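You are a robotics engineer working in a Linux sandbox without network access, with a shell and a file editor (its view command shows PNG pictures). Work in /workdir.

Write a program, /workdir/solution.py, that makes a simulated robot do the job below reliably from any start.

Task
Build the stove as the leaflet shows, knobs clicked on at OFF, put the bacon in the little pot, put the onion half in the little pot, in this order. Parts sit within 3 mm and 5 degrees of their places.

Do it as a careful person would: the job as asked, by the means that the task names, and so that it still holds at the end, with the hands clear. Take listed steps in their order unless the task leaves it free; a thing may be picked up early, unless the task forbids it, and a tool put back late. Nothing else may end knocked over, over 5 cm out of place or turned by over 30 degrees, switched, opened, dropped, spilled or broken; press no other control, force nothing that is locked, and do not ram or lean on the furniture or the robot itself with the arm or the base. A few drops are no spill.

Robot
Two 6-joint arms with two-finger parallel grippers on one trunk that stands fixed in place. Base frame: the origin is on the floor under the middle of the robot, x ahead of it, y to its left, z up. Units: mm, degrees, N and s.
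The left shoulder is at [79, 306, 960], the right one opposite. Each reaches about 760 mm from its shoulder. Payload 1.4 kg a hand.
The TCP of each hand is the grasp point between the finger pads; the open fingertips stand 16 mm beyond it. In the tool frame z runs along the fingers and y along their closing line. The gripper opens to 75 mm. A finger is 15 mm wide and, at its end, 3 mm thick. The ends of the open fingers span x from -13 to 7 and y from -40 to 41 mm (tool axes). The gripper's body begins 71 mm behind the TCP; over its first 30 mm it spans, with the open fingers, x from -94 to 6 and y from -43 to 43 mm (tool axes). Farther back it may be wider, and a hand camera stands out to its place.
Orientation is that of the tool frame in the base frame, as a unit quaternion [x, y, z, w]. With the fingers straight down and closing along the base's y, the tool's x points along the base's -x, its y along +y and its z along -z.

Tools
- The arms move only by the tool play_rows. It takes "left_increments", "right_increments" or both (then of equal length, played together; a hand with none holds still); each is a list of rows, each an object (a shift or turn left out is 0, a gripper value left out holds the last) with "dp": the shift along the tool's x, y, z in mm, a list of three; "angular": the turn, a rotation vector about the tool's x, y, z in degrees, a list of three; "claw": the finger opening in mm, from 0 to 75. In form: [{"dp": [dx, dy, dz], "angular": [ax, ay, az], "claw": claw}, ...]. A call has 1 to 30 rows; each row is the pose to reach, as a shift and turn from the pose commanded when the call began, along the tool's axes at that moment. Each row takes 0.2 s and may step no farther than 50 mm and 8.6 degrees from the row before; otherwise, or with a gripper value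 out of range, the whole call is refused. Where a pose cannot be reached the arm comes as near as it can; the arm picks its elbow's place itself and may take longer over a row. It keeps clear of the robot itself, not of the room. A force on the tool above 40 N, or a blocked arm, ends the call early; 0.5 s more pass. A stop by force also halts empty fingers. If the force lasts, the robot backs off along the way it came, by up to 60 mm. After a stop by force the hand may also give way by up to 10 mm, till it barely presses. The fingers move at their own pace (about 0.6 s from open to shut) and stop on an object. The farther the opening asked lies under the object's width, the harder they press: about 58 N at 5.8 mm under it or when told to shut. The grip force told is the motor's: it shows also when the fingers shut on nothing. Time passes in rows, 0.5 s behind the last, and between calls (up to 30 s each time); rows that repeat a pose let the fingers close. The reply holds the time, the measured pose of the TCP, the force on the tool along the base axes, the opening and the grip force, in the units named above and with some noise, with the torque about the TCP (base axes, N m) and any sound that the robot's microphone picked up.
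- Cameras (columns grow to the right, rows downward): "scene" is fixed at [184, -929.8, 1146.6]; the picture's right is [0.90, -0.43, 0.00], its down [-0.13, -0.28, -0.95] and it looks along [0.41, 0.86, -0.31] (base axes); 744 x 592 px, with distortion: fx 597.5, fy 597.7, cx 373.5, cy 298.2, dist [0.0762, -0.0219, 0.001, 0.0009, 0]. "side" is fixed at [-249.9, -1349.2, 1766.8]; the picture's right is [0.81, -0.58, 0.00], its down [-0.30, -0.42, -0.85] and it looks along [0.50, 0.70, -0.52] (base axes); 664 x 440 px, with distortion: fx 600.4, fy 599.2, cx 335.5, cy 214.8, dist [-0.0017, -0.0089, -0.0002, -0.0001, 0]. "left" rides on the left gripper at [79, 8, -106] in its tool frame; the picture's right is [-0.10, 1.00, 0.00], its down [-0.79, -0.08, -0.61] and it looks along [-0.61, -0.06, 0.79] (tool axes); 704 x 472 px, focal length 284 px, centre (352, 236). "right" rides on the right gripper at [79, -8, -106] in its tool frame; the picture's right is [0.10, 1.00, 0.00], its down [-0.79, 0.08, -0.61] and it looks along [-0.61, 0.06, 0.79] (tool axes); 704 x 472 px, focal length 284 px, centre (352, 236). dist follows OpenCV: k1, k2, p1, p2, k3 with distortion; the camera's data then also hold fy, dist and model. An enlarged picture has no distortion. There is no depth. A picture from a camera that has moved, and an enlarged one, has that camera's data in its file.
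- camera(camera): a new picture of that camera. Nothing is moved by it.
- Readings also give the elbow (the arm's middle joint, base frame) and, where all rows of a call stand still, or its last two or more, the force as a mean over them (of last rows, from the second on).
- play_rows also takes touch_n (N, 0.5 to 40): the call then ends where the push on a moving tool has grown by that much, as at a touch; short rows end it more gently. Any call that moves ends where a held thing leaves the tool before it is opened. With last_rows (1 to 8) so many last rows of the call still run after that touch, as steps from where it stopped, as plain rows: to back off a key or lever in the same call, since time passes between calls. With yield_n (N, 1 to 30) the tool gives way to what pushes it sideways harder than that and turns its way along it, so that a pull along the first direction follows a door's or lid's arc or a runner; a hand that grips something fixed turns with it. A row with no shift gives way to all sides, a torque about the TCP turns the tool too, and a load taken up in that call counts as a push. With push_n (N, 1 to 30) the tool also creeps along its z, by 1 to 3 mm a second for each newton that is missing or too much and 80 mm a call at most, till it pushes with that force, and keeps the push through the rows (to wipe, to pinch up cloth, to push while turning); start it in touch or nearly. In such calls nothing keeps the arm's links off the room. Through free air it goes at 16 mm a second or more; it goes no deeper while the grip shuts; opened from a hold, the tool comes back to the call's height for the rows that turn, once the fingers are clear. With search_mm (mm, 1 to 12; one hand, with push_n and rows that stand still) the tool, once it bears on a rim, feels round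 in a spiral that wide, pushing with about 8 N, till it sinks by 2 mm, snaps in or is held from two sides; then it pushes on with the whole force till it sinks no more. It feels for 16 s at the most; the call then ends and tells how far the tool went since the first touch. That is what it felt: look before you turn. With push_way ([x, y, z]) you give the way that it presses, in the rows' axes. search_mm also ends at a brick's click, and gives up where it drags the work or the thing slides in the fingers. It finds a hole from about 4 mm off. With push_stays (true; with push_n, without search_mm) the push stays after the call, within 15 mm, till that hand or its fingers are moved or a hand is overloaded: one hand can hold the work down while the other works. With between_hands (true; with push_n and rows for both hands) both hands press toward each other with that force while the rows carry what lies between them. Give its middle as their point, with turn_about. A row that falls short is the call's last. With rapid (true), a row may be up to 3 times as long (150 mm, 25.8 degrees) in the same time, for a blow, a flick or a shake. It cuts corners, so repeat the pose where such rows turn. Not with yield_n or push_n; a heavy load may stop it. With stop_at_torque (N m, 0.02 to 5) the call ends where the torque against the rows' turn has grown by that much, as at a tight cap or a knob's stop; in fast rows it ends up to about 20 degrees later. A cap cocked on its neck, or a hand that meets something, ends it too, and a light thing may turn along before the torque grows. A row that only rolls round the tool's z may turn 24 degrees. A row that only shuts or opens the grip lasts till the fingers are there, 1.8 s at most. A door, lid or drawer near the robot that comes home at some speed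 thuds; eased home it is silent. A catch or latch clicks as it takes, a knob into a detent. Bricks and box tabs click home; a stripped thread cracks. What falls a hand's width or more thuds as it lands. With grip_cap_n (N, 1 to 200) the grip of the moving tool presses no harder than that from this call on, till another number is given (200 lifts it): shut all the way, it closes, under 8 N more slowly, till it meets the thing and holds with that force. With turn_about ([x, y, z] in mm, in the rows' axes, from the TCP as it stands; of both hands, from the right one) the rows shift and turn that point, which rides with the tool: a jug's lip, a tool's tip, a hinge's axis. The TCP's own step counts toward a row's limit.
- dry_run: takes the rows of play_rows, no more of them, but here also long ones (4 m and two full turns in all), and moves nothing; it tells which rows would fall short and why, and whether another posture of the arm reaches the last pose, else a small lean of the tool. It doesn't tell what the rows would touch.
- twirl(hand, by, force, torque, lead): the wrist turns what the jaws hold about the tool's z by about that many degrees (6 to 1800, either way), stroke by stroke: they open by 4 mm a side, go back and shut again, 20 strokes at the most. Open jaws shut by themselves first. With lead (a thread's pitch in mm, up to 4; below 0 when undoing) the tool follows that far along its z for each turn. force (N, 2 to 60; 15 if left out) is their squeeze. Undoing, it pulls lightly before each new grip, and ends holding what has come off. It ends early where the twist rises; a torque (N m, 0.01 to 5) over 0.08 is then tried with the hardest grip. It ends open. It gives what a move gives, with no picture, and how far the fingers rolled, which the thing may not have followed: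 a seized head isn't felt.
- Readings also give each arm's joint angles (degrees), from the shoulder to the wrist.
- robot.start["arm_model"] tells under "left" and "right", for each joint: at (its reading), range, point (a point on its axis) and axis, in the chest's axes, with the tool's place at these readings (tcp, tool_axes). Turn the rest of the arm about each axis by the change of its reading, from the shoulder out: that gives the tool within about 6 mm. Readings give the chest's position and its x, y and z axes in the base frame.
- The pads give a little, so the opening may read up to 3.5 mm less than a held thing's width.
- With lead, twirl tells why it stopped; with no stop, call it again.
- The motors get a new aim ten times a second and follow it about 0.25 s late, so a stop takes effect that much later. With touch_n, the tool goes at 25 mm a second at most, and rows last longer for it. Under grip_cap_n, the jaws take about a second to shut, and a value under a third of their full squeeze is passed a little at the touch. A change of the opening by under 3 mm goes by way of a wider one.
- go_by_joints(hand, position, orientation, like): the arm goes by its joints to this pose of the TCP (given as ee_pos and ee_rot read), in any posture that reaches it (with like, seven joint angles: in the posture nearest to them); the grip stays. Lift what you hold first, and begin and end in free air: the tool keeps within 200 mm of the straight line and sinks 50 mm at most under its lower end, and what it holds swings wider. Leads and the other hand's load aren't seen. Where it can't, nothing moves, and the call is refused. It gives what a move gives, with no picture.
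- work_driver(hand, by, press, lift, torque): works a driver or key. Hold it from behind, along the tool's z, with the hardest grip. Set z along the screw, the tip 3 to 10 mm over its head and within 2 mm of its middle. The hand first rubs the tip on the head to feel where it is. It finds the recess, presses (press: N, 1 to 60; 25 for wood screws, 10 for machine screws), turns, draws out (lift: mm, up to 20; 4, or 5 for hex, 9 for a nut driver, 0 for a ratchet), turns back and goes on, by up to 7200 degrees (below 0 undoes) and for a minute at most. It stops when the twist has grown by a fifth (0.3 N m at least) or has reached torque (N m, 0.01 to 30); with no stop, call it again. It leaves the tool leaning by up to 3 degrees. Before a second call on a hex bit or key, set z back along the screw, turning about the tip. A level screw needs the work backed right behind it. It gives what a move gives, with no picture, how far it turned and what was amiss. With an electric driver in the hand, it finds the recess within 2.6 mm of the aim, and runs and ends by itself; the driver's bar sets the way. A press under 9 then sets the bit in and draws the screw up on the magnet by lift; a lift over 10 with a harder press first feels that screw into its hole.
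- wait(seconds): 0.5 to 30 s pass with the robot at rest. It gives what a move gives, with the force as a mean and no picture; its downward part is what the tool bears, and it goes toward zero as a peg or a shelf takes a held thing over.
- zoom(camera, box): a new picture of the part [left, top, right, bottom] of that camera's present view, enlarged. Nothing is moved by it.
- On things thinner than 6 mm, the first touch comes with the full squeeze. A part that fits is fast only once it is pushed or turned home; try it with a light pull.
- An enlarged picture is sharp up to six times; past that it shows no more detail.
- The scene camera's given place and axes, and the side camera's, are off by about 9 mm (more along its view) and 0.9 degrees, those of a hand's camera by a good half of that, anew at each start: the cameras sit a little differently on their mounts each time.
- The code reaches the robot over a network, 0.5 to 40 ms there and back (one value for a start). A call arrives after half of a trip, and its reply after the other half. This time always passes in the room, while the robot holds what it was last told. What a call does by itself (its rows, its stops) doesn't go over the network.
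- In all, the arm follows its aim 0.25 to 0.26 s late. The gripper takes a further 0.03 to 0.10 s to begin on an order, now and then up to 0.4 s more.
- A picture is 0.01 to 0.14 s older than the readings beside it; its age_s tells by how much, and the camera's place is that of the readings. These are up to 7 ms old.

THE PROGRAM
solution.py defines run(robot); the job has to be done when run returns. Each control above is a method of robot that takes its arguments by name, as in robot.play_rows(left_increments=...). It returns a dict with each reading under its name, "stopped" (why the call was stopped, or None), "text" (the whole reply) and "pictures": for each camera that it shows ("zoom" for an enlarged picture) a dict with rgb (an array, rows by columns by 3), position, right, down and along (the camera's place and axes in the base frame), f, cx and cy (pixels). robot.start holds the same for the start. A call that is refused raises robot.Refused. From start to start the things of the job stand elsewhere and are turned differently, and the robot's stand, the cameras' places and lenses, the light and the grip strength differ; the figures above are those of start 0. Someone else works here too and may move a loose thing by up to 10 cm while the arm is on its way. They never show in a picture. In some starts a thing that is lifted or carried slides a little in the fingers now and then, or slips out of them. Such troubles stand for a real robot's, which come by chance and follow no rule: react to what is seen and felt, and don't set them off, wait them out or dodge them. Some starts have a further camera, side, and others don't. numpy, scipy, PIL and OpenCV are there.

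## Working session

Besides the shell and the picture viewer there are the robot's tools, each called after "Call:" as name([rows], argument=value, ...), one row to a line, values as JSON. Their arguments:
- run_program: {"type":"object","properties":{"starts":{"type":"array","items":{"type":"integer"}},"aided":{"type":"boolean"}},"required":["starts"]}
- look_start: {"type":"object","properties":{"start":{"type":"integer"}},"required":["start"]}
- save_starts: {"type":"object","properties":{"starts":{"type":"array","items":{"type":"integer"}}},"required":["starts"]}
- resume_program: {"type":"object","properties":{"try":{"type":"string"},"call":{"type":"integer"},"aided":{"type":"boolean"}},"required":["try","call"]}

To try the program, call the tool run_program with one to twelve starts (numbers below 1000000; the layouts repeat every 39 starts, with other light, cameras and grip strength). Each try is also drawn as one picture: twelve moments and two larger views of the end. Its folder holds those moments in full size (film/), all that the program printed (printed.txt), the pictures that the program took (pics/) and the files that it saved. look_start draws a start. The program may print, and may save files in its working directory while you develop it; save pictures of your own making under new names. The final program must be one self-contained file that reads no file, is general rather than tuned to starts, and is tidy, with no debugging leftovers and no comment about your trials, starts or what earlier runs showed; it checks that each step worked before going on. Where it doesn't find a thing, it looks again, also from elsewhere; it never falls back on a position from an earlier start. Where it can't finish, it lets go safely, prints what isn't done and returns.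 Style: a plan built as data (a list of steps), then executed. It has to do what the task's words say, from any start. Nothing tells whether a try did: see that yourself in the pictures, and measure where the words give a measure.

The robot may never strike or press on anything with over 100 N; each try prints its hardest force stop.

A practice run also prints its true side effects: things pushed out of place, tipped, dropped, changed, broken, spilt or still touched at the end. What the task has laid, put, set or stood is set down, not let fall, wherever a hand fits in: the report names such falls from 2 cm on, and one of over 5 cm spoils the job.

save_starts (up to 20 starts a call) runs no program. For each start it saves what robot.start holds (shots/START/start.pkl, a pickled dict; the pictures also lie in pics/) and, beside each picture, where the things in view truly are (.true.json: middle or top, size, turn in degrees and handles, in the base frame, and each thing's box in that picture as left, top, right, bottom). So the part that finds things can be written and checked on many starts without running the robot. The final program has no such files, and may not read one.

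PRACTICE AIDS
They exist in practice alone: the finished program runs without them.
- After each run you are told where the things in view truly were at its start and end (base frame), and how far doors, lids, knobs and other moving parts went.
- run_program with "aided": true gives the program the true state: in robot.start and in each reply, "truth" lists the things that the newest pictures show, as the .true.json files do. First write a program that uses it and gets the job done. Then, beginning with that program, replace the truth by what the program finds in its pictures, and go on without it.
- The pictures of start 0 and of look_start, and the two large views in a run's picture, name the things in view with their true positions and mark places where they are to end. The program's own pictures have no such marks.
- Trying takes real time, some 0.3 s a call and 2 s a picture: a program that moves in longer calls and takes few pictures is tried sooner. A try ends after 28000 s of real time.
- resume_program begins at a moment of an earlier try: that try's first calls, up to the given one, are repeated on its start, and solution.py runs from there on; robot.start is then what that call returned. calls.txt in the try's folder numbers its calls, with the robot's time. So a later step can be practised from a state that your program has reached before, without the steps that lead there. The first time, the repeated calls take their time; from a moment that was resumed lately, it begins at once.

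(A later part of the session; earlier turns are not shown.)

View /workdir/runs/042_start275/film.png

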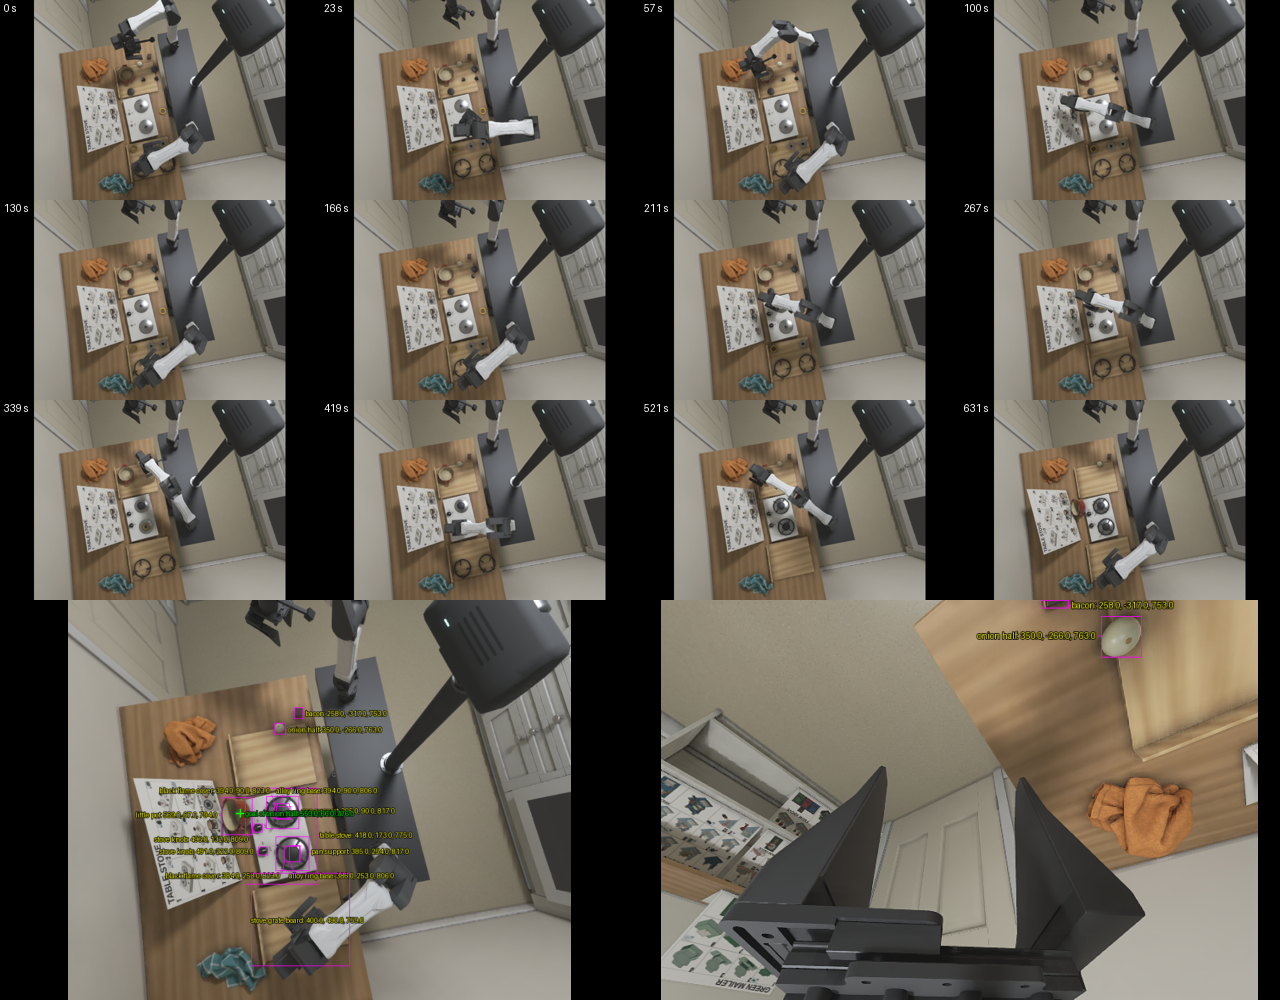

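```bash
cd /workdir && cat src/80_actions.py src/90_run.py
```

```text
# ---------------------------------------------------------------- doing the work

# Stances of a hand: azimuth (outward) and distance from its shoulder, height, tilt and twist.
PARKED = (35, 250, 1000, 0, 0)
LOOKOUTS = ((12, 225, 1000, -8, 0), (12, 380, 1020, 3, 0), (-35, 400, 1020, 5, 0), (-35, 235, 1000, -8, 0))
MORE_LOOKOUTS = ((28, 300, 990, -5, -25), (-10, 310, 960, -5, 0), (-55, 330, 980, 0, 20))
FAST, STEADY, SLOW = 45, 18, 7
TRIES = 9

# Blur makes a part look smaller, and so farther away: by this share of its distance for each mm that a pixel spans.
SEEMING_DEPTH = 0.0055

# The pot is measured mostly by its rim, which looks so many mm nearer and higher than it is.
POT_SEEMS_NEARER, POT_SEEMS_HIGHER = 1.65, 2.0

# The wrist gives way as a part touches down: tilts of the hand, and how far (mm) the part ends ahead of its aim.
OVERSHOOT, POT_OVERSHOOT = ((25, 50), (0.0, 1.1)), ((0, 32, 52), (0.3, 1.8, -0.6))

# Where a part is aimed, outward and sideways of its place, each time that it has not found its guide.
PROBES = ((0, 0, 0), (0, 0, 0), (-1.6, 0, 0), (1.8, 0, 0), (0, 1.8, 0), (0, -1.8, 0), (-3.0, 0, 0))


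class Builder:
    """Looks at the table and moves the parts, one arm at a time."""

    def __init__(self, robot):
        self.calibration = Calibration()
        self.arms = [Arm(robot, hand, self.calibration) for hand in SIDES]
        self.scene = Scene(self.calibration)
        self.working, self.aim, self.last_seen, self.stove_lost = self.arms[0], None, None, False
        self.ruled_out, self.given_up, self.begun, self.troubled = [], [], None, False

    # -- moving

    def travel(self, arm, goal, **options):
        """Lift the hand, take it over whatever stands in its way, and bring it down to a pose."""
        self.use(arm)
        start, points, routes = arm.tool, hand_points(OPEN), []
        if arm.held:
            underside = np.vstack([circle(arm.held.kind.radius, 0, 24), circle(arm.held.kind.radius / 2, 0)])
            points = np.vstack([points, np.c_[carry(arm.grip, underside), np.zeros(len(underside))]])
        blocks = self.scene.blocks(arm.held)
        for height in max(start[2, 3] + 15, goal[2, 3]) + np.arange(0, 200, 15):
            up, down = arm.straight(start, 0, height - start[2, 3]), arm.straight(goal, height - goal[2, 3], 0)
            across = np.array([arm.pose_of(joints) for joints in np.linspace(up[-1], down[0], 30)])
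            crowded = ((25 - gaps(blocks, across, points, enough=25.0).min(1)) ** 2).sum()
            routes.append((crowded + height / 3, up, down))
            if crowded < 5:
                break
        _, up, down = min(routes, key=lambda route: route[0])
        arm.trim = np.zeros(6)
        arm.glide((up[1:], STEADY), (down[:1], FAST), (down[1:], STEADY), **options)

    def stand(self, arm, azimuth, distance, height, *more):
        """Take the open hand to a stance, or as much higher as it takes to keep clear."""
        if not self.scene.boards:
            self.use(arm)
            return arm.glide(([arm.stance(azimuth, distance, height, *more)], FAST), rest=2)
        tools = np.array([arm.pose_of(arm.stance(azimuth, distance, height + up, *more)) for up in range(0, 106, 15)])
        free = gaps(self.scene.blocks(), tools, hand_points(OPEN), enough=20.0).min(0)
        return self.travel(arm, tools[np.argmax(free)], rest=2, claw=OPEN)

    def use(self, arm):
        """Make room for this arm by parking the other one."""
        if self.working is not arm:
            self.stand(self.working, *PARKED)
        self.working = arm

    # -- looking

    def look_round(self, arm, stances):
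        views = []
        for stance in stances:
            self.stand(arm, *stance)
            views.append(arm.look())
        return views

    def look_down(self, arm, point, height, short=15, tilt=5, twist=0, size=None):
        """A view from a hand at that height above a point, and short of it."""
        way = (point - shoulder(arm.side))[:2]
        azimuth, distance = arm.side * heading(way) - twist / 5, max(length(way) - short, 235)
        self.stand(arm, azimuth, distance, point[2] + height, tilt, twist, point)
        return arm.look(point, size)

    def sight_stove(self, view):
        """Correct the calibration by the stove as the view shows it; give the fit."""
        fit = fit_stove(self.scene, view)
        debug_note("   stove", fit.score, fit.count, difference(fit.frame, self.scene.stove))  #DBG
        if fit.score > GOOD_FIT:
            self.calibration.absorb(view, fit)
        return fit

    def track_stove(self, view):
        """Sight the stove while at work on it. If it is in plain view but does not fit, it has been moved."""
        fit = self.sight_stove(view)
        if fit.count > 250 and fit.score < NO_FIT:
            self.stove_lost = True
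            raise Trouble("the stove is not where it was")

    def regain_stove(self):
        """Look for the stove round its last place."""
        self.calibration.put_stove(self.scene.stove)
        self.calibrate(self.working, [])
        if self.calibration.covariance[0, 0] > 50 ** 2:
            self.use(next(arm for arm in self.arms if arm is not self.working))
            raise Trouble("the stove does not show")
        self.stove_lost = False

    def discover_stove(self, arm):
        """Look round for the stove, wherever it stands; give the views."""
        views, found = [], []
        for stances in (LOOKOUTS, MORE_LOOKOUTS):
            views += self.look_round(arm, stances)
            found += [(find_stove(view), view) for view in views[len(found):]]
            fit, view = max(found, key=lambda pair: (pair[0].score - 0.3) * pair[0].count)
            if fit.score > GOOD_FIT and fit.count > 300:
                self.calibration.put_stove(fit.frame)
                self.calibration.absorb(view, fit)
                return views
        raise Trouble(f"the {arm.hand} camera does not show the stove")

    def calibrate(self, arm, views):
        """Look at the stove from three sides, and take in the other views of it as well; give all views."""
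        close = []
        for how in ((190, 60, 10, 0), (140, 70, 10, 35), (140, 120, 25, -35)):
            close.append(self.look_down(arm, self.scene.stove[:3, 3], *how))
            self.sight_stove(close[-1])
        for view in views:
            self.calibration.moved(arm.side, math.inf)
            self.sight_stove(arm.place(view))
        return views + close

    def survey(self):
        """Find the stove, the boards and the parts."""
        for arm in self.arms:
            arm.anchor(arm.stance(*PARKED))
        self.scene.loose = []
        left, right = self.arms
        views = self.calibrate(left, self.discover_stove(left))
        views += self.calibrate(right, self.look_round(right, LOOKOUTS))
        boards = []
        for arm in self.arms:
            fit = find_board(self.scene, [view.arm.place(view) for view in views], arm.side)
            if fit.score < POOR_FIT:
                views += self.look_round(arm, MORE_LOOKOUTS)
                fit = find_board(self.scene, views, arm.side)
            boards.append(fit.frame)
            debug_note("board", fit.score, fit.frame[:3, 3] - self.scene.stove[:3, 3])  #DBG
        self.scene.boards = boards
        self.take_stock(views)
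        self.search(MORE_LOOKOUTS)
        debug_note("survey", self.calibration.state[:4], [(t.kind.name, t.frame[:3, 3]) for t in self.scene.loose])  #DBG
        return True

    def examine(self, kinds, place):
        """Go and look whether a part of these kinds lies at a place; give the score and the part."""
        arm = min(self.arms, key=lambda arm: length(place - shoulder(arm.side)) - 60 * (arm is self.working))
        view = self.look_down(arm, place, 115, size=2 * kinds[0].radius + 80)
        score, thing = identify(self.scene, [view], kinds, place, closely=True)
        debug_fit("examine", view, thing.kind, Fit(thing.frame, score, 0, None), pose(None, place), [])  #DBG
        return score * (length((thing.frame[:3, 3] - place)[:2]) < 32), thing

    def take_stock(self, views):
        """Search the views for all parts whose places are not known, and look closely at what is in doubt."""
        def times_in(records, thing):
            return sum(name == thing.kind.name and length(there - thing.frame[:3, 3]) < 25 for name, there in records)

        def worth(candidate):
            match, score, thing = candidate
            return match + 2 * score - 0.45 * times_in(self.given_up, thing) - 9 * times_in(self.ruled_out, thing)

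        scene = self.scene
        for kinds, _ in PARTS:
            name = kinds[0].name
            for candidate in sorted(find_parts(scene, views, kinds) if scene.lacking(name) else (), key=worth)[::-1]:
                match, score, thing = candidate
                place = thing.frame[:3, 3]
                if not scene.lacking(name) or scene.taken(thing.kind, thing.frame) or worth(candidate) < 0.8:
                    continue
                if score < (GOOD_FIT if match > 0.7 else GOOD_FIT + 0.1):
                    score, thing = self.examine(kinds, place)
                if score > GOOD_FIT and not scene.taken(thing.kind, thing.frame):
                    scene.loose.append(thing)
                else:
                    self.ruled_out.append((name, place))

    def search(self, *rounds):
        """While parts are lacking, look for them: where one was last seen, then from the rounds of stances."""
        place, self.last_seen = self.last_seen, None
        if place is not None and self.scene.lacking():
            self.take_stock([self.look_down(self.working, place, 190, short) for short in (70, -30)])
        for stances, arm in itertools.product(rounds, sorted(self.arms, key=lambda arm: arm is not self.working)):
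            if self.scene.lacking():
                self.take_stock(self.look_round(arm, stances))
        self.ruled_out = []

    def forget(self, thing):
        """Count a part as lacking, to be looked for round its last place."""
        self.scene.loose.remove(thing)
        self.given_up.append((thing.kind.name, thing.frame[:3, 3]))
        self.last_seen, self.aim = self.scene.grounded(thing.frame[None, :2, 3])[0], None

    def inspect(self, arm, thing):
        """Measure a loose part from close by."""
        kind, scene, place = thing.kind, self.scene, thing.frame[:3, 3]
        view = arm.look(carry(thing.frame, UP * kind.height / 2), 2 * kind.radius + 60)
        others = [(STOVE, scene.stove), *scene.bodies(thing)]
        fit = fit_part(scene, [view], kind, [thing.frame, *scene.rests(kind, place, yaw_of(thing.frame))], 12, others)
        if fit.score < GOOD_FIT + 0.15:
            free = fit_near(view, kind, thing.frame, spread(4, 5), others, [thing.frame], 25)
            turned = fit_any_turn(scene, [view], kind, place, 25, others)
            fit = fit_askew(view, kind, best_fit([fit, turned, free._replace(score=free.score - 0.06)]), others)
        for other in ways_of_lying(kind):
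            if other is not thing.kind and fit.score < GOOD_FIT + 0.15:
                turned = fit_askew(view, other, fit_any_turn(scene, [view], other, place, 25, others), others)
                kind, fit = (other, turned) if turned.score > fit.score + 0.03 else (kind, fit)
        if kind is POT:
            fit = fit_handles([view], fit, others, thing.frame)
        debug_fit("inspect", view, kind, fit, thing.frame, others)  #DBG
        if fit.score < GOOD_FIT:
            self.forget(thing)
            raise Trouble(f"the {kind.name} is not where it was")
        thing.kind, thing.frame = kind, levelled(fit.frame) if lean_of(fit.frame) < 2 else fit.frame

    def measure_grip(self, view):
        """Find how the held part sits in the hand."""
        arm = view.arm
        fit = fit_in_hand(view, arm.held.kind, arm.tool, arm.grip)
        debug_fit("in hand", view, arm.held.kind, fit, arm.tool @ arm.grip, [], arm.tool)  #DBG
        if fit.score < GOOD_FIT:
            raise Trouble(f"the {arm.held.kind.name} does not show in the hand as it was taken")
        arm.grip = inverse(arm.tool) @ fit.frame

    def measure_seat(self, view, thing, landing):
        """Measure a part that should sit at landing; give how far it is off, or None if it does not show there."""
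        kind, scene = thing.kind, self.scene
        place, others = scene.stove @ landing, [(STOVE, scene.stove), *scene.bodies(thing)]
        tries = [place @ pose(rot_z(yaw)) for yaw in ((0, -8, 8) if kind.period else (0,))]
        fit = fit_near(view, kind, place, spread(2.5, (3, 3, 4)), others, tries, 15)
        if kind is POT:
            fit = fit_handles([view], fit, others)
        debug_fit("check", view, kind, fit, place, others, scene.stove)  #DBG
        if fit.score < GOOD_FIT:
            return None
        sight = fit.frame[:3, 3] - view.frame[:3, 3]
        error = sight * length(sight) / view.f * SEEMING_DEPTH
        if kind is POT:
            level, sunk = sight * [1, 1, 0], place[2, 3] + POT_SEEMS_HIGHER - fit.frame[2, 3]
            error = level * sunk / -sight[2] - POT_SEEMS_NEARER * unit(level)
        thing.frame = shift(*-error) @ fit.frame
        off = difference(inverse(scene.stove) @ thing.frame, landing)
        return np.r_[off[:5], wrap(off[5], kind.period) if kind.period else 0.0]

    # -- handling

    def approach(self, things, step):
        """Bring a hand over the part that is easiest to take to its place, and plan its carry from a close look."""
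        seen = None
        for inertia in (3, 3, 7, 12, 18):
            legs = [(leg_for(self.scene, self.arms, thing, step, inertia), thing) for thing in things]
            leg, thing = min(legs, key=lambda pair: pair[0].cost)
            debug_note(" leg", thing.kind.name, leg.arm.hand, leg.cost, "tilt", 180 - lean_of(leg.hold), "final", leg.final, leg.arm.joints_for(thing.frame @ leg.hold), leg.arm.joints_for(self.scene.stove @ leg.landing @ leg.hold))  #DBG
            if leg.cost > UNSAFE_COST:
                self.forget(thing)
                raise Trouble(f"the {thing.kind.name} cannot be carried to its place from where it seems to be")
            things, self.aim = [thing], thing.frame @ leg.hold
            hover = shift(z=HOVER) @ self.aim
            off = difference(hover, leg.arm.tool)
            if seen is leg.arm and length(off[:3]) < 25 and length(off[3:]) < 25:
                return thing, leg
            roomy = gaps(ROBOT_BLOCKS, hover[None], hand_points(OPEN)).min() > 8
            self.travel(leg.arm, hover, claw=OPEN if roomy else leg.width + 2 * FINGER_GAP)
            self.inspect(leg.arm, thing)
            seen = leg.arm
        raise Trouble(f"no hold on the {thing.kind.name} was found")

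    def take(self, thing, leg):
        """Close the fingers on a part. A flat one is taken as deep as can be, as little of it meets the pads."""
        arm, kind, tool = leg.arm, thing.kind, thing.frame @ leg.hold
        claw = opening(self.scene.blocks(thing), tool, leg.width)
        tool = shift(z=-1.0 if kind.height < 20 else 0.0) @ tool
        way = arm.straight(tool, 30, 0, way_in(tool))
        arm.glide((way[:1], STEADY), (way[1:], SLOW), claw=claw, grip_cap_n=FIRM)
        for corrections in range(3):
            miss = difference(arm.tool, tool)
            debug_note("   take miss", miss)  #DBG
            if length(miss[:2]) < 1.8 and abs(miss[2] - 0.2) < 1.4 or miss[2] > 6 and corrections:
                break
            arm.correct(arm.aimed(np.zeros(3), tool[:3, 3]))
        miss = difference(arm.tool, tool)
        if max(length(miss[:2]), abs(miss[2])) > 4.8:
            raise Trouble(f"the fingers did not get round the {kind.name}")
        arm.play([arm.order], claw=0, grip_cap_n=kind.squeeze)
        debug_note("   gripped", arm.width, leg.width, arm.reply[arm.hand + "_finger_force"], difference(arm.tool, tool))  #DBG
        if not 0.78 * leg.width < arm.width < leg.width + 4.5:
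            raise Trouble(f"the fingers did not close on the {kind.name}")
        arm.held, arm.grip, arm.heard = thing, inverse(arm.tool) @ thing.frame, ""
        arm.grip[1, 3] = inverse(leg.hold)[1, 3]

    def lower(self, arm, landing, entry):
        """Line the held part up over its guide and let it down; give how far it stays off its landing."""
        aim, shoulder_only = max(entry - 2.5, 0), np.eye(6)[1]
        first = arm.nearly(shift(z=aim) @ landing @ inverse(arm.grip))
        rise = shoulder_only / jacobian(arm.side, first, landing[:3, 3])[2, 1]
        arm.glide(([first + rise * (entry - aim + 7 if entry else 12)], SLOW))
        for _ in range(4):
            first = arm.aimed(arm.grip[:3, 3], landing[:3, 3] + aim * UP)
            debug_note("   line up", first - arm.joints)  #DBG
            if np.abs(first - arm.joints)[3:].max() < 0.2:
                break
            arm.correct(np.where(shoulder_only, arm.joints, first))
        first = np.where(shoulder_only, first, arm.joints)
        if not entry:
            arm.correct(first + 6 * rise)
        depths, near = ((aim + 2, aim + 6), 1.2) if entry else ((1, 4), 1.8)
        if arm.held.kind.name in FOOD:
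            depths, near = ((aim - 3, aim + 1, aim + 5), 2.5) if entry else (depths, 5.0)
        misses = []
        for depth in depths:
            way = arm.straight(arm.pose_of(first), 0, -depth) if aim > 5 else [first, first - rise * depth]
            arm.glide((way[-1:] if misses else way, 0.6 * SLOW))
            misses.append(difference(arm.tool @ arm.grip, landing))
            debug_note("   lowered", misses[-1], arm.reply[arm.hand + "_wrist_force"])  #DBG
            if misses[-1][2] < near:
                break
        return np.r_[misses[0][:2], misses[-1][2]]

    def press(self, arm):
        """Push the held knob down, harder and harder, till it clicks."""
        seated = arm.joints
        for push in (6, 9, 11):
            if "snap" not in arm.heard:
                arm.follow([seated], push=push)
                debug_note("   push", push, difference(arm.tool, arm.pose_of(seated)), arm.reply[arm.hand + "_wrist_force"])  #DBG
        if "snap" not in arm.heard:
            raise Trouble("the knob did not click")

    def target_of(self, leg):
        """The pose at which the held part is aimed, against its overshoot.

        The pot is also aimed against what it was off after the same hold before.
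        """
        thing, landing = leg.arm.held, eased_landing(self.scene, leg)
        tool = landing @ inverse(leg.arm.grip)
        tilt, ahead = -math.degrees(math.asin(tool[2, 0])), unit((tool[:3, 2] - tool[:3, 0]) * [1, 1, 0])
        if thing.kind is not POT or not leg.final:
            return shift(*-ahead * np.interp(tilt, *OVERSHOOT)) @ landing
        before = [off for hand, off in thing.misses if length(difference(hand, tool)[3:]) < 14 and length(off) < 6]
        return shift(*-ahead * np.interp(tilt, *POT_OVERSHOOT) - 0.6 * sum(before)) @ landing

    def set_down(self, leg):
        """Carry the held part to its landing and let it go there, at last where it has gone down farthest."""
        arm, scene, kind = leg.arm, self.scene, leg.arm.held.kind
        self.aim = scene.stove @ leg.landing @ leg.hold
        self.travel(arm, scene.stove @ leg.landing @ shift(z=leg.entry + 22) @ inverse(arm.grip))
        miss, outward = np.zeros(3), rot_z(heading(self.aim[:3, 3] - shoulder(arm.side)))
        tried = []
        for probe in (*PROBES[:None if leg.entry else 2], None):
            view = arm.look()
            self.measure_grip(view)
            self.track_stove(view)
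            aside = outward @ (probe or min(tried)[1]) - 0.6 * miss * [1, 1, 0]
            miss = self.lower(arm, shift(*aside) @ self.target_of(leg), leg.entry)
            on_guide = miss[2] > max(3.0, leg.entry / 2) and leg.entry > 0
            off_centre = length((aside + miss)[:2]) > 1.3 and kind is POT and leg.final
            if miss[2] < 7 and not (probe and (on_guide or off_centre)):
                break
            tried.append((miss[2], probe))
            arm.glide((arm.straight(arm.tool, 0, leg.entry + 22 - miss[2]), STEADY))
        else:
            raise Trouble(f"the {kind.name} does not go down on its place")
        if kind is KNOB and leg.final:
            self.press(arm)
        self.let_go(arm, leg.entry)

    def let_go(self, arm, entry=0.0):
        """Relax the arm, open the fingers and draw them back."""
        thing, arm.held, arm.trim = arm.held, None, np.zeros(6)
        arm.follow([arm.joints], rest=0)
        thing.frame, thing.let_go_by = arm.tool @ arm.grip, arm.tool
        arm.play([arm.order], claw=opening(self.scene.blocks(thing), arm.tool, arm.width + 1.5))
        arm.glide((arm.straight(arm.tool, 0, 20), SLOW), (arm.straight(arm.tool, 35, entry + HOVER), STEADY))

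    def check(self, arm, thing, landing, leeway=None):
        """Look at a part on the stove, from up to three sides; if it sits as it should, count it as built in.

        At first only a very good seat will do, since the measuring has its errors too.
        """
        scene, kind, offs = self.scene, thing.kind, []
        leeway = leeway or min((1.8 if kind is POT else 2.2) + 0.2 * len(thing.misses), 2.7)
        for twist in (0, 35, -35):
            if twist or kind is POT:
                view = self.look_down(arm, (scene.stove @ landing)[:3, 3], 140, 40, 5, twist, 300)
            else:
                view = arm.look()
            self.track_stove(view)
            if (off := self.measure_seat(view, thing, landing)) is not None:
                offs.append(off)
                off = np.mean(offs[-2:], 0)
                aside = max(length(off[:2]), abs(off[5]) / 1.6)
                misfit = max(aside / leeway, abs(off[2]) / 2.7, length(off[3:5]) / 3.5)
                if kind is KNOB or misfit < (0.7 if len(offs) == 1 and twist >= 0 else 1):
                    return scene.build_in(thing, nudged(landing, off * [1, 1, 0, 0, 0, 1]))
                if len(offs) > 1 and misfit > 1.5:
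                    break
        thing.misses.append((thing.let_go_by, (thing.frame - scene.stove @ landing)[:3, 3] * [1, 1, 0]))
        raise Trouble(f"the {kind.name} does not sit right")

    def check_food(self, arm, thing, landing):
        """Look into the pot for a piece of food. If it does not show there, it may show nowhere else either."""
        scene, kinds = self.scene, ways_of_lying(thing.kind)
        for twist in (0, 35, -35):
            view = self.look_down(arm, (scene.stove @ landing)[:3, 3], 140, 0, 5, twist, 300)
            self.sight_stove(view)
            place = scene.grounded((scene.stove @ landing)[None, :2, 3])[0]
            score, seen = identify(scene, [view], kinds, place, True, thing)
            debug_fit("check", view, seen.kind, Fit(seen.frame, score, 0, None), scene.stove @ landing, [])  #DBG
            if score > POOR_FIT and length((seen.frame - scene.stove @ scene.pot.frame)[:2, 3]) < POT_FLOOR_RADIUS:
                thing.kind = seen.kind
                return scene.build_in(thing, inverse(scene.stove) @ seen.frame)
        self.forget(thing)
        self.search(LOOKOUTS)
        if not scene.lacking(thing.kind.name):
            raise Trouble(f"the {thing.kind.name} lies outside the pot")
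        return scene.built.append(Thing(thing.kind, landing))

    def check_again(self, step):
        """Look whether the part of an earlier step still sits right; if not, it counts as loose again."""
        thing = next(thing for thing in self.scene.built if thing.kind.name == step.name)
        seats = [step.seat @ pose(rot_z(yaw)) for yaw in range(0, 360, thing.kind.period)]
        landing = min(seats, key=lambda seat: length(difference(seat, thing.frame)))
        self.scene.built.remove(thing)
        self.scene.loose.append(Thing(thing.kind, self.scene.stove @ thing.frame))
        self.check(self.working, self.scene.loose[-1], landing, 2.75)

    def put_back(self, arm):
        """Set the held part down where it was taken."""
        arm.glide((arm.straight(arm.tool, 0, 15), SLOW))
        self.travel(arm, shift(z=25) @ arm.held.frame @ inverse(arm.grip))
        self.lower(arm, arm.held.frame, 0.0)
        self.let_go(arm)

    def recover(self):
        """After trouble: put back what the hand still holds, draw the hand back and give it a fresh order."""
        arm = self.working
        if self.aim is not None:
            arm.shunned.append(self.aim)
        self.aim, arm.trim = None, np.zeros(6)
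        for _ in range(3):
            try:
                if arm.held and arm.width >= 2:
                    self.put_back(arm)
            except Trouble as trouble:
                print(trouble)
        if arm.held:
            arm.held.frame = arm.tool @ arm.grip
            self.forget(arm.held)
        arm.held, arm.trim = None, np.zeros(6)
        arm.play([arm.order], claw=min(arm.width + 10, OPEN))
        arm.glide((arm.straight(arm.tool, 0, 45), STEADY))
        arm.anchor(arm.motors)

    def persist(self, action, *arguments):
        """Repeat an action till it tells whether it has worked, and recover from each trouble on the way."""
        for _ in range(TRIES):
            try:
                if self.troubled:
                    self.recover()
                    self.troubled = False
                if (outcome := action(*arguments)) is not None:
                    return outcome
            except Trouble as trouble:
                print(trouble)
                debug_note("TROUBLE", trouble)  #DBG
                self.troubled = True
        return False

    def work_on(self, step):
        """Take a step of the plan one carry further; tell whether it is done, or None while it goes on."""
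        scene = self.scene
        debug_note("STEP", step.words, time.time() - DBG["t0"])  #DBG
        if step.again and any(thing.kind.name == step.name for thing in scene.built):
            self.check_again(step)
            return True
        if self.stove_lost:
            self.regain_stove()
        if self.last_seen is not None or not any(loose.kind.name == step.name for loose in scene.loose):
            self.search(LOOKOUTS, MORE_LOOKOUTS)
        things = [loose for loose in scene.loose if loose.kind.name == step.name]
        if not things:
            return False
        begun = [loose for loose in things if loose is self.begun or loose.frame[2, 3] > scene.table + 40]
        thing, leg = self.approach(begun or things, step)
        self.begun = thing
        self.take(thing, leg)
        self.set_down(leg)
        if leg.final:
            self.aim = None
            leg.arm.play([leg.arm.order], claw=OPEN)
            (self.check_food if step.seat is None else self.check)(leg.arm, thing, leg.landing)
            return True
        thing.frame = pose(rot_z(yaw_of(thing.frame)), scene.grounded(thing.frame[None, :2, 3])[0])
        return None

    def retire(self):
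        """Park the working arm."""
        self.use(None)
        return True


# ---------------------------------------------------------------- the plan

# seat is the part's pose on the stove (None: in the pot); entry is how high above it the part meets its guide.
# A step marked again looks at a part that is in its place already, and sets it anew only if it has shifted.
Step = namedtuple("Step", "words name seat entry again", defaults=(False,))

PLAN = [
    Step("click the left knob on at OFF", KNOB.name, shift(*STEMS[0], 3.3), 12.7),
    Step("click the right knob on at OFF", KNOB.name, shift(*STEMS[1], 3.3), 12.7),
    Step("put an alloy base on the left tube", BASE.name, shift(*BURNERS[0], 5.0), 14.2),
    Step("put an alloy base on the right tube", BASE.name, shift(*BURNERS[1], 5.0), 14.2),
    Step("put a brass ring on the left base", RING.name, shift(*BURNERS[0], 16.6), 6.6),
    Step("put a brass ring on the right base", RING.name, shift(*BURNERS[1], 16.6), 6.6),
    Step("put a black cover on the left ring", COVER.name, shift(*BURNERS[0], 23.8), 4.5),
    Step("put a black cover on the right ring", COVER.name, shift(*BURNERS[1], 23.8), 4.5),
    Step("put a pan support round the left burner", SUPPORT.name, shift(*BURNERS[0], 0.0), 4.9),
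    Step("put a pan support round the right burner", SUPPORT.name, shift(*BURNERS[1], 0.0), 4.9),
    Step("put the little pot on the right support", POT.name, shift(*BURNERS[1], 49.9), 0.0),
    Step("put the bacon in the little pot", BACON.name, None, 0.0),
    Step("put the onion half in the little pot", ONION.name, None, 0.0),
    Step("see that the little pot still sits right", POT.name, shift(*BURNERS[1], 49.9), 0.0, True),
]


def run(robot):
    robot = debug_start(robot)  #DBG
    builder, done = Builder(robot), 0
    if builder.persist(builder.survey):
        while done < len(PLAN) and builder.persist(builder.work_on, PLAN[done]):
            done += 1
    builder.persist(builder.retire)
    for step in PLAN[done:]:
        print("not done:", step.words)
```

```bash
cd /workdir && sed -n 245,282p runs/042_start275/calls.txt | cut -c1-200; ls runs/042_start275/pics | grep png | tail -36 | tr '\n' ' '; ls runs/042_start275; cat src/50_arm.py
```

```text
245 459.3 s play_rows
246 460.2 s play_rows
247 466.1 s play_rows
248 469.2 s play_rows
249 469.2 s camera
250 471.3 s play_rows
251 472.2 s play_rows
252 473.2 s play_rows
253 474.1 s play_rows
254 475.1 s play_rows
255 476.8 s play_rows
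256 477.6 s play_rows
257 478.5 s play_rows
258 481.1 s play_rows
259 482.2 s play_rows
260 482.2 s camera
261 486.1 s play_rows
262 486.1 s zoom
263 492.6 s play_rows
264 494.3 s play_rows
265 494.3 s zoom
266 497.0 s play_rows
267 498.0 s play_rows
268 504.0 s play_rows
269 504.0 s camera
270 506.3 s play_rows
271 507.3 s play_rows
272 509.2 s play_rows
273 510.0 s play_rows
274 510.9 s play_rows
275 513.5 s play_rows
276 514.6 s play_rows
277 514.6 s camera
278 521.0 s play_rows
279 521.0 s zoom
280 524.7 s play_rows
281 524.7 s zoom
282 528.3 s play_rows
227_zoom.png 231_left.png 236_left.png 246_left.png 248_zoom.png 253_zoom.png 258_left.png 264_left.png 275_left.png 277_zoom.png 279_zoom.png 281_zoom.png 287_left.png 298_left.png 300_zoom.png 304_zoom.png 308_left.png 316_left.png 319_zoom.png 321_zoom.png 329_left.png 331_left.png 334_left.png 336_left.png 338_left.png 340_left.png 343_right.png 345_right.png 348_right.png 350_right.png 353_left.png 355_left.png 357_left.png 361_right.png 363_right.png 365_right.png calls.txt
film
film.png
pics
printed.txt
solution.py
# ---------------------------------------------------------------- where the arms truly are

class Calibration:
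    """A Kalman filter for the stove's place and for all that the motors' readings leave out.

    Each arm has 24 numbers: joint offsets, its footing, its tool's fitting, and offsets that hold for the
    present posture alone. Every sight of the stove corrects them, and the stove's top defines the level.
    """

    LASTING = [1, 1, 1, 3.5, 2.8, 2.8] + [6, 5, 2, 0.3, 1.0, 0.3] + [0.5, 0.5, 0.5, 0.2, 0.2, 0.15]
    PASSING = np.array([0.07, 0.06, 0.06, 0.1, 0.1, 0.09])
    STOVE_DOUBT = np.array([100.0, 100.0, 10.0, 20.0])

    def __init__(self):
        self.state = np.zeros(52)
        self.covariance = np.diag(np.r_[self.STOVE_DOUBT, np.tile(np.r_[self.LASTING, self.PASSING], 2)] ** 2)

    @staticmethod
    def share(side):
        return slice(4, 28) if side > 0 else slice(28, 52)

    def errors(self, side):
        return self.state[self.share(side)].reshape(4, 6)

    @property
    def stove(self):
        return pose(rot_z(self.state[3]), self.state[:3])

    def put_stove(self, frame):
        """Forget where the stove stood and start from this pose."""
        self.state[:4] = *frame[:3, 3], yaw_of(frame)
        self.covariance[:4] = self.covariance[:, :4] = 0
        self.covariance[:4, :4] = np.diag(self.STOVE_DOUBT ** 2)

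    def moved(self, side, travel):
        kept = 0.95 * math.exp(-travel / 25)
        passing = slice(self.share(side).stop - 6, self.share(side).stop)
        self.state[passing] *= kept
        self.covariance[passing] *= kept
        self.covariance[:, passing] *= kept
        self.covariance[passing, passing] += (1 - kept ** 2) * np.diag(self.PASSING ** 2)

    def sensitivity(self, view):
        """How the stove's pose as the view places it, less its estimate, changes with each number."""
        arm, point = view.arm, self.state[:3]
        joints = view.angles + arm.offsets
        tool, by_joints = arm.pose_of(joints), jacobian(arm.side, joints, point)
        result = np.zeros((6, 52))
        result[[0, 1, 2, 5], [0, 1, 2, 3]] = -1
        by_footing, by_fitting = lever(np.eye(3), point - shoulder(arm.side)), lever(tool[:3, :3], point - tool[:3, 3])
        result[:, self.share(arm.side)] = np.hstack([by_joints, by_footing, by_fitting, by_joints])
        return result

    def doubt(self, view):
        """Covariance of where the stove will show in the view."""
        rates = self.sensitivity(view)
        return rates @ self.covariance @ rates.T

    def absorb(self, view, fit):
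        seen, before = inverse(view.frame) @ fit.frame, self.state.copy()
        for _ in range(3):
            miss, rates = difference(view.arm.place(view).frame @ seen, self.stove), self.sensitivity(view)
            gain = self.covariance @ rates.T @ np.linalg.inv(rates @ self.covariance @ rates.T + 4 * fit.covariance)
            self.state = before - gain @ (miss - rates @ (self.state - before))
        self.covariance -= gain @ rates @ self.covariance
        self.covariance = (self.covariance + self.covariance.T) / 2
        view.arm.place(view)


# ---------------------------------------------------------------- moving an arm

class Trouble(Exception):
    """A step did not go as planned; the arm has to draw back and look again."""


class Arm:
    """One arm, steered joint by joint so that each joint's friction, play and sag can be made up for."""

    FRICTION, FRICTION_PER_TORQUE = np.array([0.3, 0.24, 0.33, 0.62, 0.67, 0.72]), np.array([0, 0.11, 0.09, 0.3, 0, 0])
    BIAS = np.array([0.0, -0.14, -0.14, -0.04, 0.0, 0.0])
    PLAY = np.array([0.17, 0.05, 0.01, 0.02, 0.08, 0.06])
    SAG = np.array([0.0, 0.06, 0.0, 0.72, 0.68, 0.0])
    GIVE = np.array([0.72, 0.72, 0.72, 5.7, 5.7, 5.7])
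    LEAST_STEP = np.array([0.12, 0.35, 0.5, 0.4, 0.3, 0.4])

    def __init__(self, robot, hand, calibration):
        self.robot, self.hand, self.side, self.calibration = robot, hand, SIDES[hand], calibration
        self.held, self.grip, self.heard, self.shunned = None, HOME, "", []
        self.slack, self.trim = np.zeros(6), np.zeros(6)
        self.order = self.motors = backward(self.side, self.reading(robot.start))
        self.width = robot.start[hand + "_width"]
        picture = robot.start["pictures"][hand]
        self.nominal_mount = inverse(self.reading(robot.start)) @ camera_frame(picture)
        self.mount = camera_mount(picture, self.nominal_mount, self.width)

    def reading(self, reply):
        return pose(Rotation.from_quat(reply[self.hand + "_ee_rot"]).as_matrix(), reply[self.hand + "_ee_pos"])

    def turned_to(self, motors):
        self.slack = np.clip(self.slack - (motors - self.motors), -self.PLAY, self.PLAY)
        self.motors = motors

    @property
    def offsets(self):
        errors = self.calibration.errors(self.side)
        return errors[0] + errors[3]

    def burden(self, joints, push=0.0):
        """Torques from the held part's weight, and from pushing it down with so many newtons."""
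        weight = self.held.kind.weight if self.held else 0.0
        return (weight - push) * load_torques(self.side, joints, self.grip[:3, 3])

    @property
    def angles(self):
        return self.motors + self.slack + self.SAG * (weight_torques(self.side, self.motors) + self.burden(self.motors))

    @property
    def joints(self):
        return self.angles + self.offsets

    @property
    def tool(self):
        return self.pose_of(self.joints)

    def ends(self):
        errors, foot = self.calibration.errors(self.side), pose(None, shoulder(self.side))
        return nudged(foot, errors[1]) @ inverse(foot), nudged(HOME, errors[2])

    def pose_of(self, joints):
        footing, fitting = self.ends()
        return footing @ forward(self.side, joints) @ fitting

    def joints_for(self, tools):
        footing, fitting = self.ends()
        return backward(self.side, inverse(footing) @ tools @ inverse(fitting))

    def spare(self, joints):
        return np.minimum(spare_travel(joints - self.offsets), wrist_room(joints))

    def nearly(self, tool, pivot=None, least_bend=25):
        """Joints for a pose, with the tool leant outward, about itself or a pivot, by as much as it takes to reach."""
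        about = shift(*tool[:3, 3] if pivot is None else pivot)
        axis = np.cross(unit((about[:3, 3] - shoulder(self.side)) * [1, 1, 0]), UP)
        angles = np.linspace(0, 35 if pivot is None else 50, 350)
        leans = np.tile(HOME, (len(angles), 1, 1))
        leans[:, :3, :3] = Rotation.from_rotvec(np.outer(angles, axis), True).as_matrix()
        joints = self.joints_for(about @ leans @ inverse(about) @ tool)
        motors = joints - self.offsets
        overbent = np.maximum(motors[:, 3] - HIGHEST[3], -wrist_room(joints))
        lacking = np.maximum(STRETCHED + least_bend - motors[:, 2], 0) + np.maximum(overbent, 0)
        return np.clip(motors[np.argmin(lacking)], LOWEST, HIGHEST) + self.offsets

    def stance(self, azimuth, distance, height, tilt, twist, pivot=None):
        """Joints for an easy pose given from the shoulder, with angles counted away from the other arm.

        To see a pivot that lies far away, the hand leans about it and backs off till the view is steep enough.
        """
        place = shoulder(self.side) * [1, 1, 0] + rot_z(self.side * azimuth) @ [distance, 0, height]
        tool = pose(pointing(self.side * (azimuth + twist), tilt), place)
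        if pivot is None:
            return self.nearly(tool, None, 36)

        def sight(joints):
            return carry(self.pose_of(joints), self.mount[:3, 3]) - pivot

        return min((self.nearly(shift(z=back) @ tool, pivot, 36) for back in range(0, 201, 25)),
                   key=lambda joints: length(sight(joints)) / 900 - unit(sight(joints))[2])

    def straight(self, tool, first, last, way=UP):
        """Joint waypoints on a line from a pose, from one distance along it to another."""
        distances = np.linspace(first, last, 2 + int(abs(last - first) / 15))
        return [self.nearly(shift(*way * distance) @ tool) for distance in distances]

    def aimed(self, point, target):
        """Joints that bring a point of the tool to a target by the shoulder and the wrist alone."""
        joints, used = self.joints, [1, 3, 4]
        for _ in range(3):
            now = carry(self.pose_of(joints), point)
            joints[used] += np.linalg.solve(jacobian(self.side, joints, now)[:3, used], target - now)
        return joints

    def blend(self, motors, tool):
        """Take in a reading of the joints and one of the tool's pose."""
        rates = jacobian(self.side, motors, tool[:3, 3])
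        miss = difference(tool, forward(self.side, motors))
        self.turned_to(motors + np.linalg.solve(rates.T @ rates + np.eye(6), rates.T @ miss))

    def call(self, control, **arguments):
        """Use a control that moves the arm, and take in the readings that it gives."""
        try:
            reply = control(**arguments)
        except self.robot.Refused as refusal:
            raise Trouble(f"the {self.hand} arm cannot move: {refusal}") from refusal
        before = self.motors
        self.blend(np.delete(reply[self.hand + "_joint angles"], 2), self.reading(reply))
        self.calibration.moved(self.side, np.abs(self.motors - before).sum())
        self.width = reply[self.hand + "_width"]
        self.heard += str(reply.get("heard", ""))
        self.reply = reply  #DBG
        return reply

    def anchor(self, motors):
        """Give the arm an order in absolute terms, from which all later rows count."""
        motors = np.clip(motors, LOWEST, HIGHEST)
        tool = forward(self.side, motors)
        reply = self.call(self.robot.go_by_joints, hand=self.hand, like=np.insert(motors, 2, 0.0).tolist(),
                          position=tool[:3, 3].tolist(),
                          orientation=Rotation.from_matrix(tool[:3, :3]).as_quat().tolist())
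        self.order = self.motors if reply["stopped"] else motors

    def rows_between(self, start, end):
        """The joint orders after start up to end, in steps that a row can take."""
        step = difference(forward(self.side, end), forward(self.side, start))
        if length(step[:3]) < 49.5 and length(step[3:]) < 8.5:
            return [end]
        middle = (start + end) / 2
        return self.rows_between(start, middle) + self.rows_between(middle, end)

    def send(self, orders, claw, **options):
        """Send joint orders as the rows of one call; give why it was stopped, if it was."""
        moves = [inverse(forward(self.side, self.order)) @ forward(self.side, order) for order in orders]
        rows = [{"dp": move[:3, 3].tolist(), "angular": turn_of(move[:3, :3]).tolist()} for move in moves]
        if claw is not None:
            rows[0]["claw"] = float(claw)
        reply = self.call(self.robot.play_rows, **{self.hand + "_increments": rows}, **options)
        debug_play(self, reply)  #DBG
        if fell_short := re.search(r"as far as the arm can: row (\d+)", reply["text"]):
            self.order = [self.order, *orders][int(fell_short[1]) - 1]
            self.anchor(self.order)
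            return "out of reach"
        self.order = self.motors if reply["stopped"] else orders[-1]
        return reply["stopped"]

    def play(self, orders, claw=None, endings=None, **options):
        """Play joint orders, one for each row. endings are the rows to add where a call ends on that order.

        An arm that merely rests behind its last order may be called blocked. That drops the order, and with it
        the pull that bears the load, so it is given again at once.
        """
        rows = []
        for order, following, ending in itertools.zip_longest(orders, orders[1:], endings or ()):
            rows += self.rows_between(rows[-1] if rows else self.order, order)
            if following is not None and len(rows) + len(self.rows_between(order, following)) <= 27:
                continue
            rows += ending or []
            stopped = self.send(rows, claw, **options)
            resting = re.search(rf"row {len(rows)} .*blocked", stopped or "")
            if resting and self.lead_share(rows[-1], self.motors) < 1.25:
                stopped = self.send(rows[-1:], None, rapid=True)
                stopped = None if "blocked" in (stopped or "") else stopped
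            if stopped:
                raise Trouble(f"the {self.hand} arm did not get there: {stopped}")
            rows = []

    def lead_share(self, order, motors):
        """How far an order lies ahead of the motors, as a share of the most that the controller takes."""
        ahead = difference(forward(self.side, order), forward(self.side, motors))
        return max(length(ahead[:3]) / 92, length(ahead[3:]) / 13.8)

    def follow(self, path, rest=1, push=0.0, **options):
        """Follow joint angles row by row, each joint ordered ahead by what its load and its friction will take.

        Where that is far ahead, a call ends on an order that only bears the load.
        """
        now, ways, orders, endings = self.joints, np.zeros(6), [], []
        for joints in path + path[-1:] * rest:
            moving = (np.sign(joints - now) * ways > 0) | (np.abs(joints - now) > 0.4 * self.LEAST_STEP)
            ways, now = np.where(moving, np.sign(joints - now), ways), np.where(moving, joints, now)
            torques = weight_torques(self.side, now) + self.burden(now)
            motors = now - self.offsets - self.SAG * torques + np.where(ways, ways * self.PLAY, -self.slack)
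            lead = self.BIAS + self.trim - self.GIVE * self.burden(now, push)
            bearing = motors + lead / max(1.0, self.lead_share(motors + lead, motors))
            orders.append(bearing + ways * (self.FRICTION + self.FRICTION_PER_TORQUE * np.abs(torques)))
            endings.append([orders[-1], orders[-1], bearing] * int(self.lead_share(orders[-1], motors) > 0.6))
        self.play(orders, endings=endings, **options)
        self.slack = np.where(ways, -ways * self.PLAY, self.slack)
        self.calibration.moved(self.side, np.abs(np.diff(path, axis=0)).sum())
        debug_follow(self, motors, ways, path, push)  #DBG

    def correct(self, joints):
        """Make a small move in free air; what the joints stay behind is added to the next orders."""
        asked = np.abs(joints - self.joints) > 0.4 * self.LEAST_STEP
        self.follow([joints])
        behind = np.clip((joints - self.joints) * asked, -2, 2)
        self.trim = np.clip(self.trim + 0.8 * (behind - np.clip(behind, -0.12, 0.12)), -4, 4)

    def timed(self, waypoints, pace):
        """Rows along joint waypoints at pace mm a row, starting and ending gently.

        The nearer the elbow is to its stretch, the slower it has to turn, or it swings past its reading.
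        """
        dense = np.vstack([np.linspace(a, b, 2 + int(np.abs(b - a).max() / 3), endpoint=False)
                           for a, b in zip(waypoints, waypoints[1:])] + [waypoints[-1]])
        tools = [forward(self.side, joints) for joints in dense]
        steps = np.array([difference(a, b) for a, b in zip(tools[1:], tools)])
        steps = np.maximum(np.linalg.norm(steps[:, :3], axis=1), 5.8 * np.linalg.norm(steps[:, 3:], axis=1))
        for_elbow = np.abs(np.diff(300 / np.maximum(dense[:, 2] - STRETCHED, 8)))
        rows = np.r_[0, np.cumsum(np.maximum(steps / pace, for_elbow) + 1e-6)]
        speeds = np.arange(math.ceil(rows[-1] + 1.5)) + 0.5
        speeds = np.minimum(np.minimum(speeds, speeds[::-1]) / 1.8, 1)
        marks = np.cumsum(speeds) / speeds.sum() * rows[-1]
        marks = np.r_[marks, np.full(3 * (dense[-1, 2] < 40), rows[-1])]
        return list(np.stack([np.interp(marks, rows, column) for column in dense.T], 1))

    def glide(self, *legs, **options):
        """Move along legs, each given as (joint waypoints, pace)."""
        path = [self.joints]
        for waypoints, pace in legs:
            path += self.timed([path[-1], *waypoints], pace)
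        self.follow(path[1:], **options)

    def place(self, view):
        view.frame = self.pose_of(view.angles + self.offsets) @ self.mount
        return view

    def look(self, at=None, size=None):
        """A picture from the hand: all of its view, or size mm round a point."""
        if size is None:
            reply = self.robot.camera(camera=self.hand)
        else:
            lens = self.robot.start["pictures"][self.hand]
            whole = np.array(lens["rgb"].shape[1::-1])
            local = carry(inverse(self.tool @ self.mount), at)
            half = whole / 2 * np.clip(lens["f"] * size / max(local[2], 1.0) / whole[1], 1 / 6, 1)
            middle = np.clip(local[:2] / max(local[2], 1.0) * lens["f"] + whole / 2, half, whole - half)
            box = np.r_[middle - half, middle + half].round().astype(int).tolist()
            reply = self.robot.zoom(camera=self.hand, box=box)
        picture = reply["pictures"][self.hand if size is None else "zoom"]
        self.blend(self.motors, camera_frame(picture) @ inverse(self.nominal_mount))
        view = View(picture)
        view.arm, view.angles = self, self.angles
        view.blind = gripper_mask(self.place(view), self.tool, self.width)
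        debug_look(self, view, picture, reply)  #DBG
        return view
```

```bash
cd /workdir; ls tools dev
```

```text
dev:
__pycache__
armerr.pkl
ba.py
debug.py
exp.py
finger.pkl
inject.py
kin.py
load.py
load_old.py
par1.pkl
par2.pkl
par3.pkl
shapes0.py
t2.py
t_197.py
t_197b.py
t_arm.py
t_ba.py
t_ba2.py
t_ba3.py
t_bac.py
t_band.py
t_bias.py
t_blk2.py
t_blk3.py
t_block.py
t_board.py
t_cal2.py
t_calls.py
t_cand.py
t_check.py
t_col.py
t_col2.py
t_dry.py
t_find.py
t_fing.py
t_fit.py
t_fits.py
t_follow.py
t_food2.py
t_foodgap.py
t_foodpath.py
t_gamma.py
t_hand.py
t_inhand.py
t_j3.py
t_j4.py
t_lead.py
t_meet.py
t_mem.py
t_nom.py
t_nudge.py
t_nudge2.py
t_offline_pot.py
t_plan.py
t_plan_old.py
t_pot.py
t_pot2.py
t_pot3.py
t_potbias.py
t_potbias2.py
t_potbias3.py
t_potbias4.py
t_potchecks.py
t_potchk.py
t_potchk2.py
t_potchk3.py
t_potchk4.py
t_potmodel.py
t_potmove.py
t_probes.py
t_reg.py
t_reg2.py
t_show.py
t_still.py
t_survey.py
t_sv.py
t_trans.py
t_view.py
t_x.py
t_yaw.py
x_dry.py
x_fine.py
x_probe.py
x_survey.py

tools:
acc.py
build.py
dbg.sh
ed.py
endchk.py
foodlow.py
land.py
lay.py
mont.py
plot.py
potacc.py
scores.py
slides.py
slides2.py
stat.py
unused.py
```

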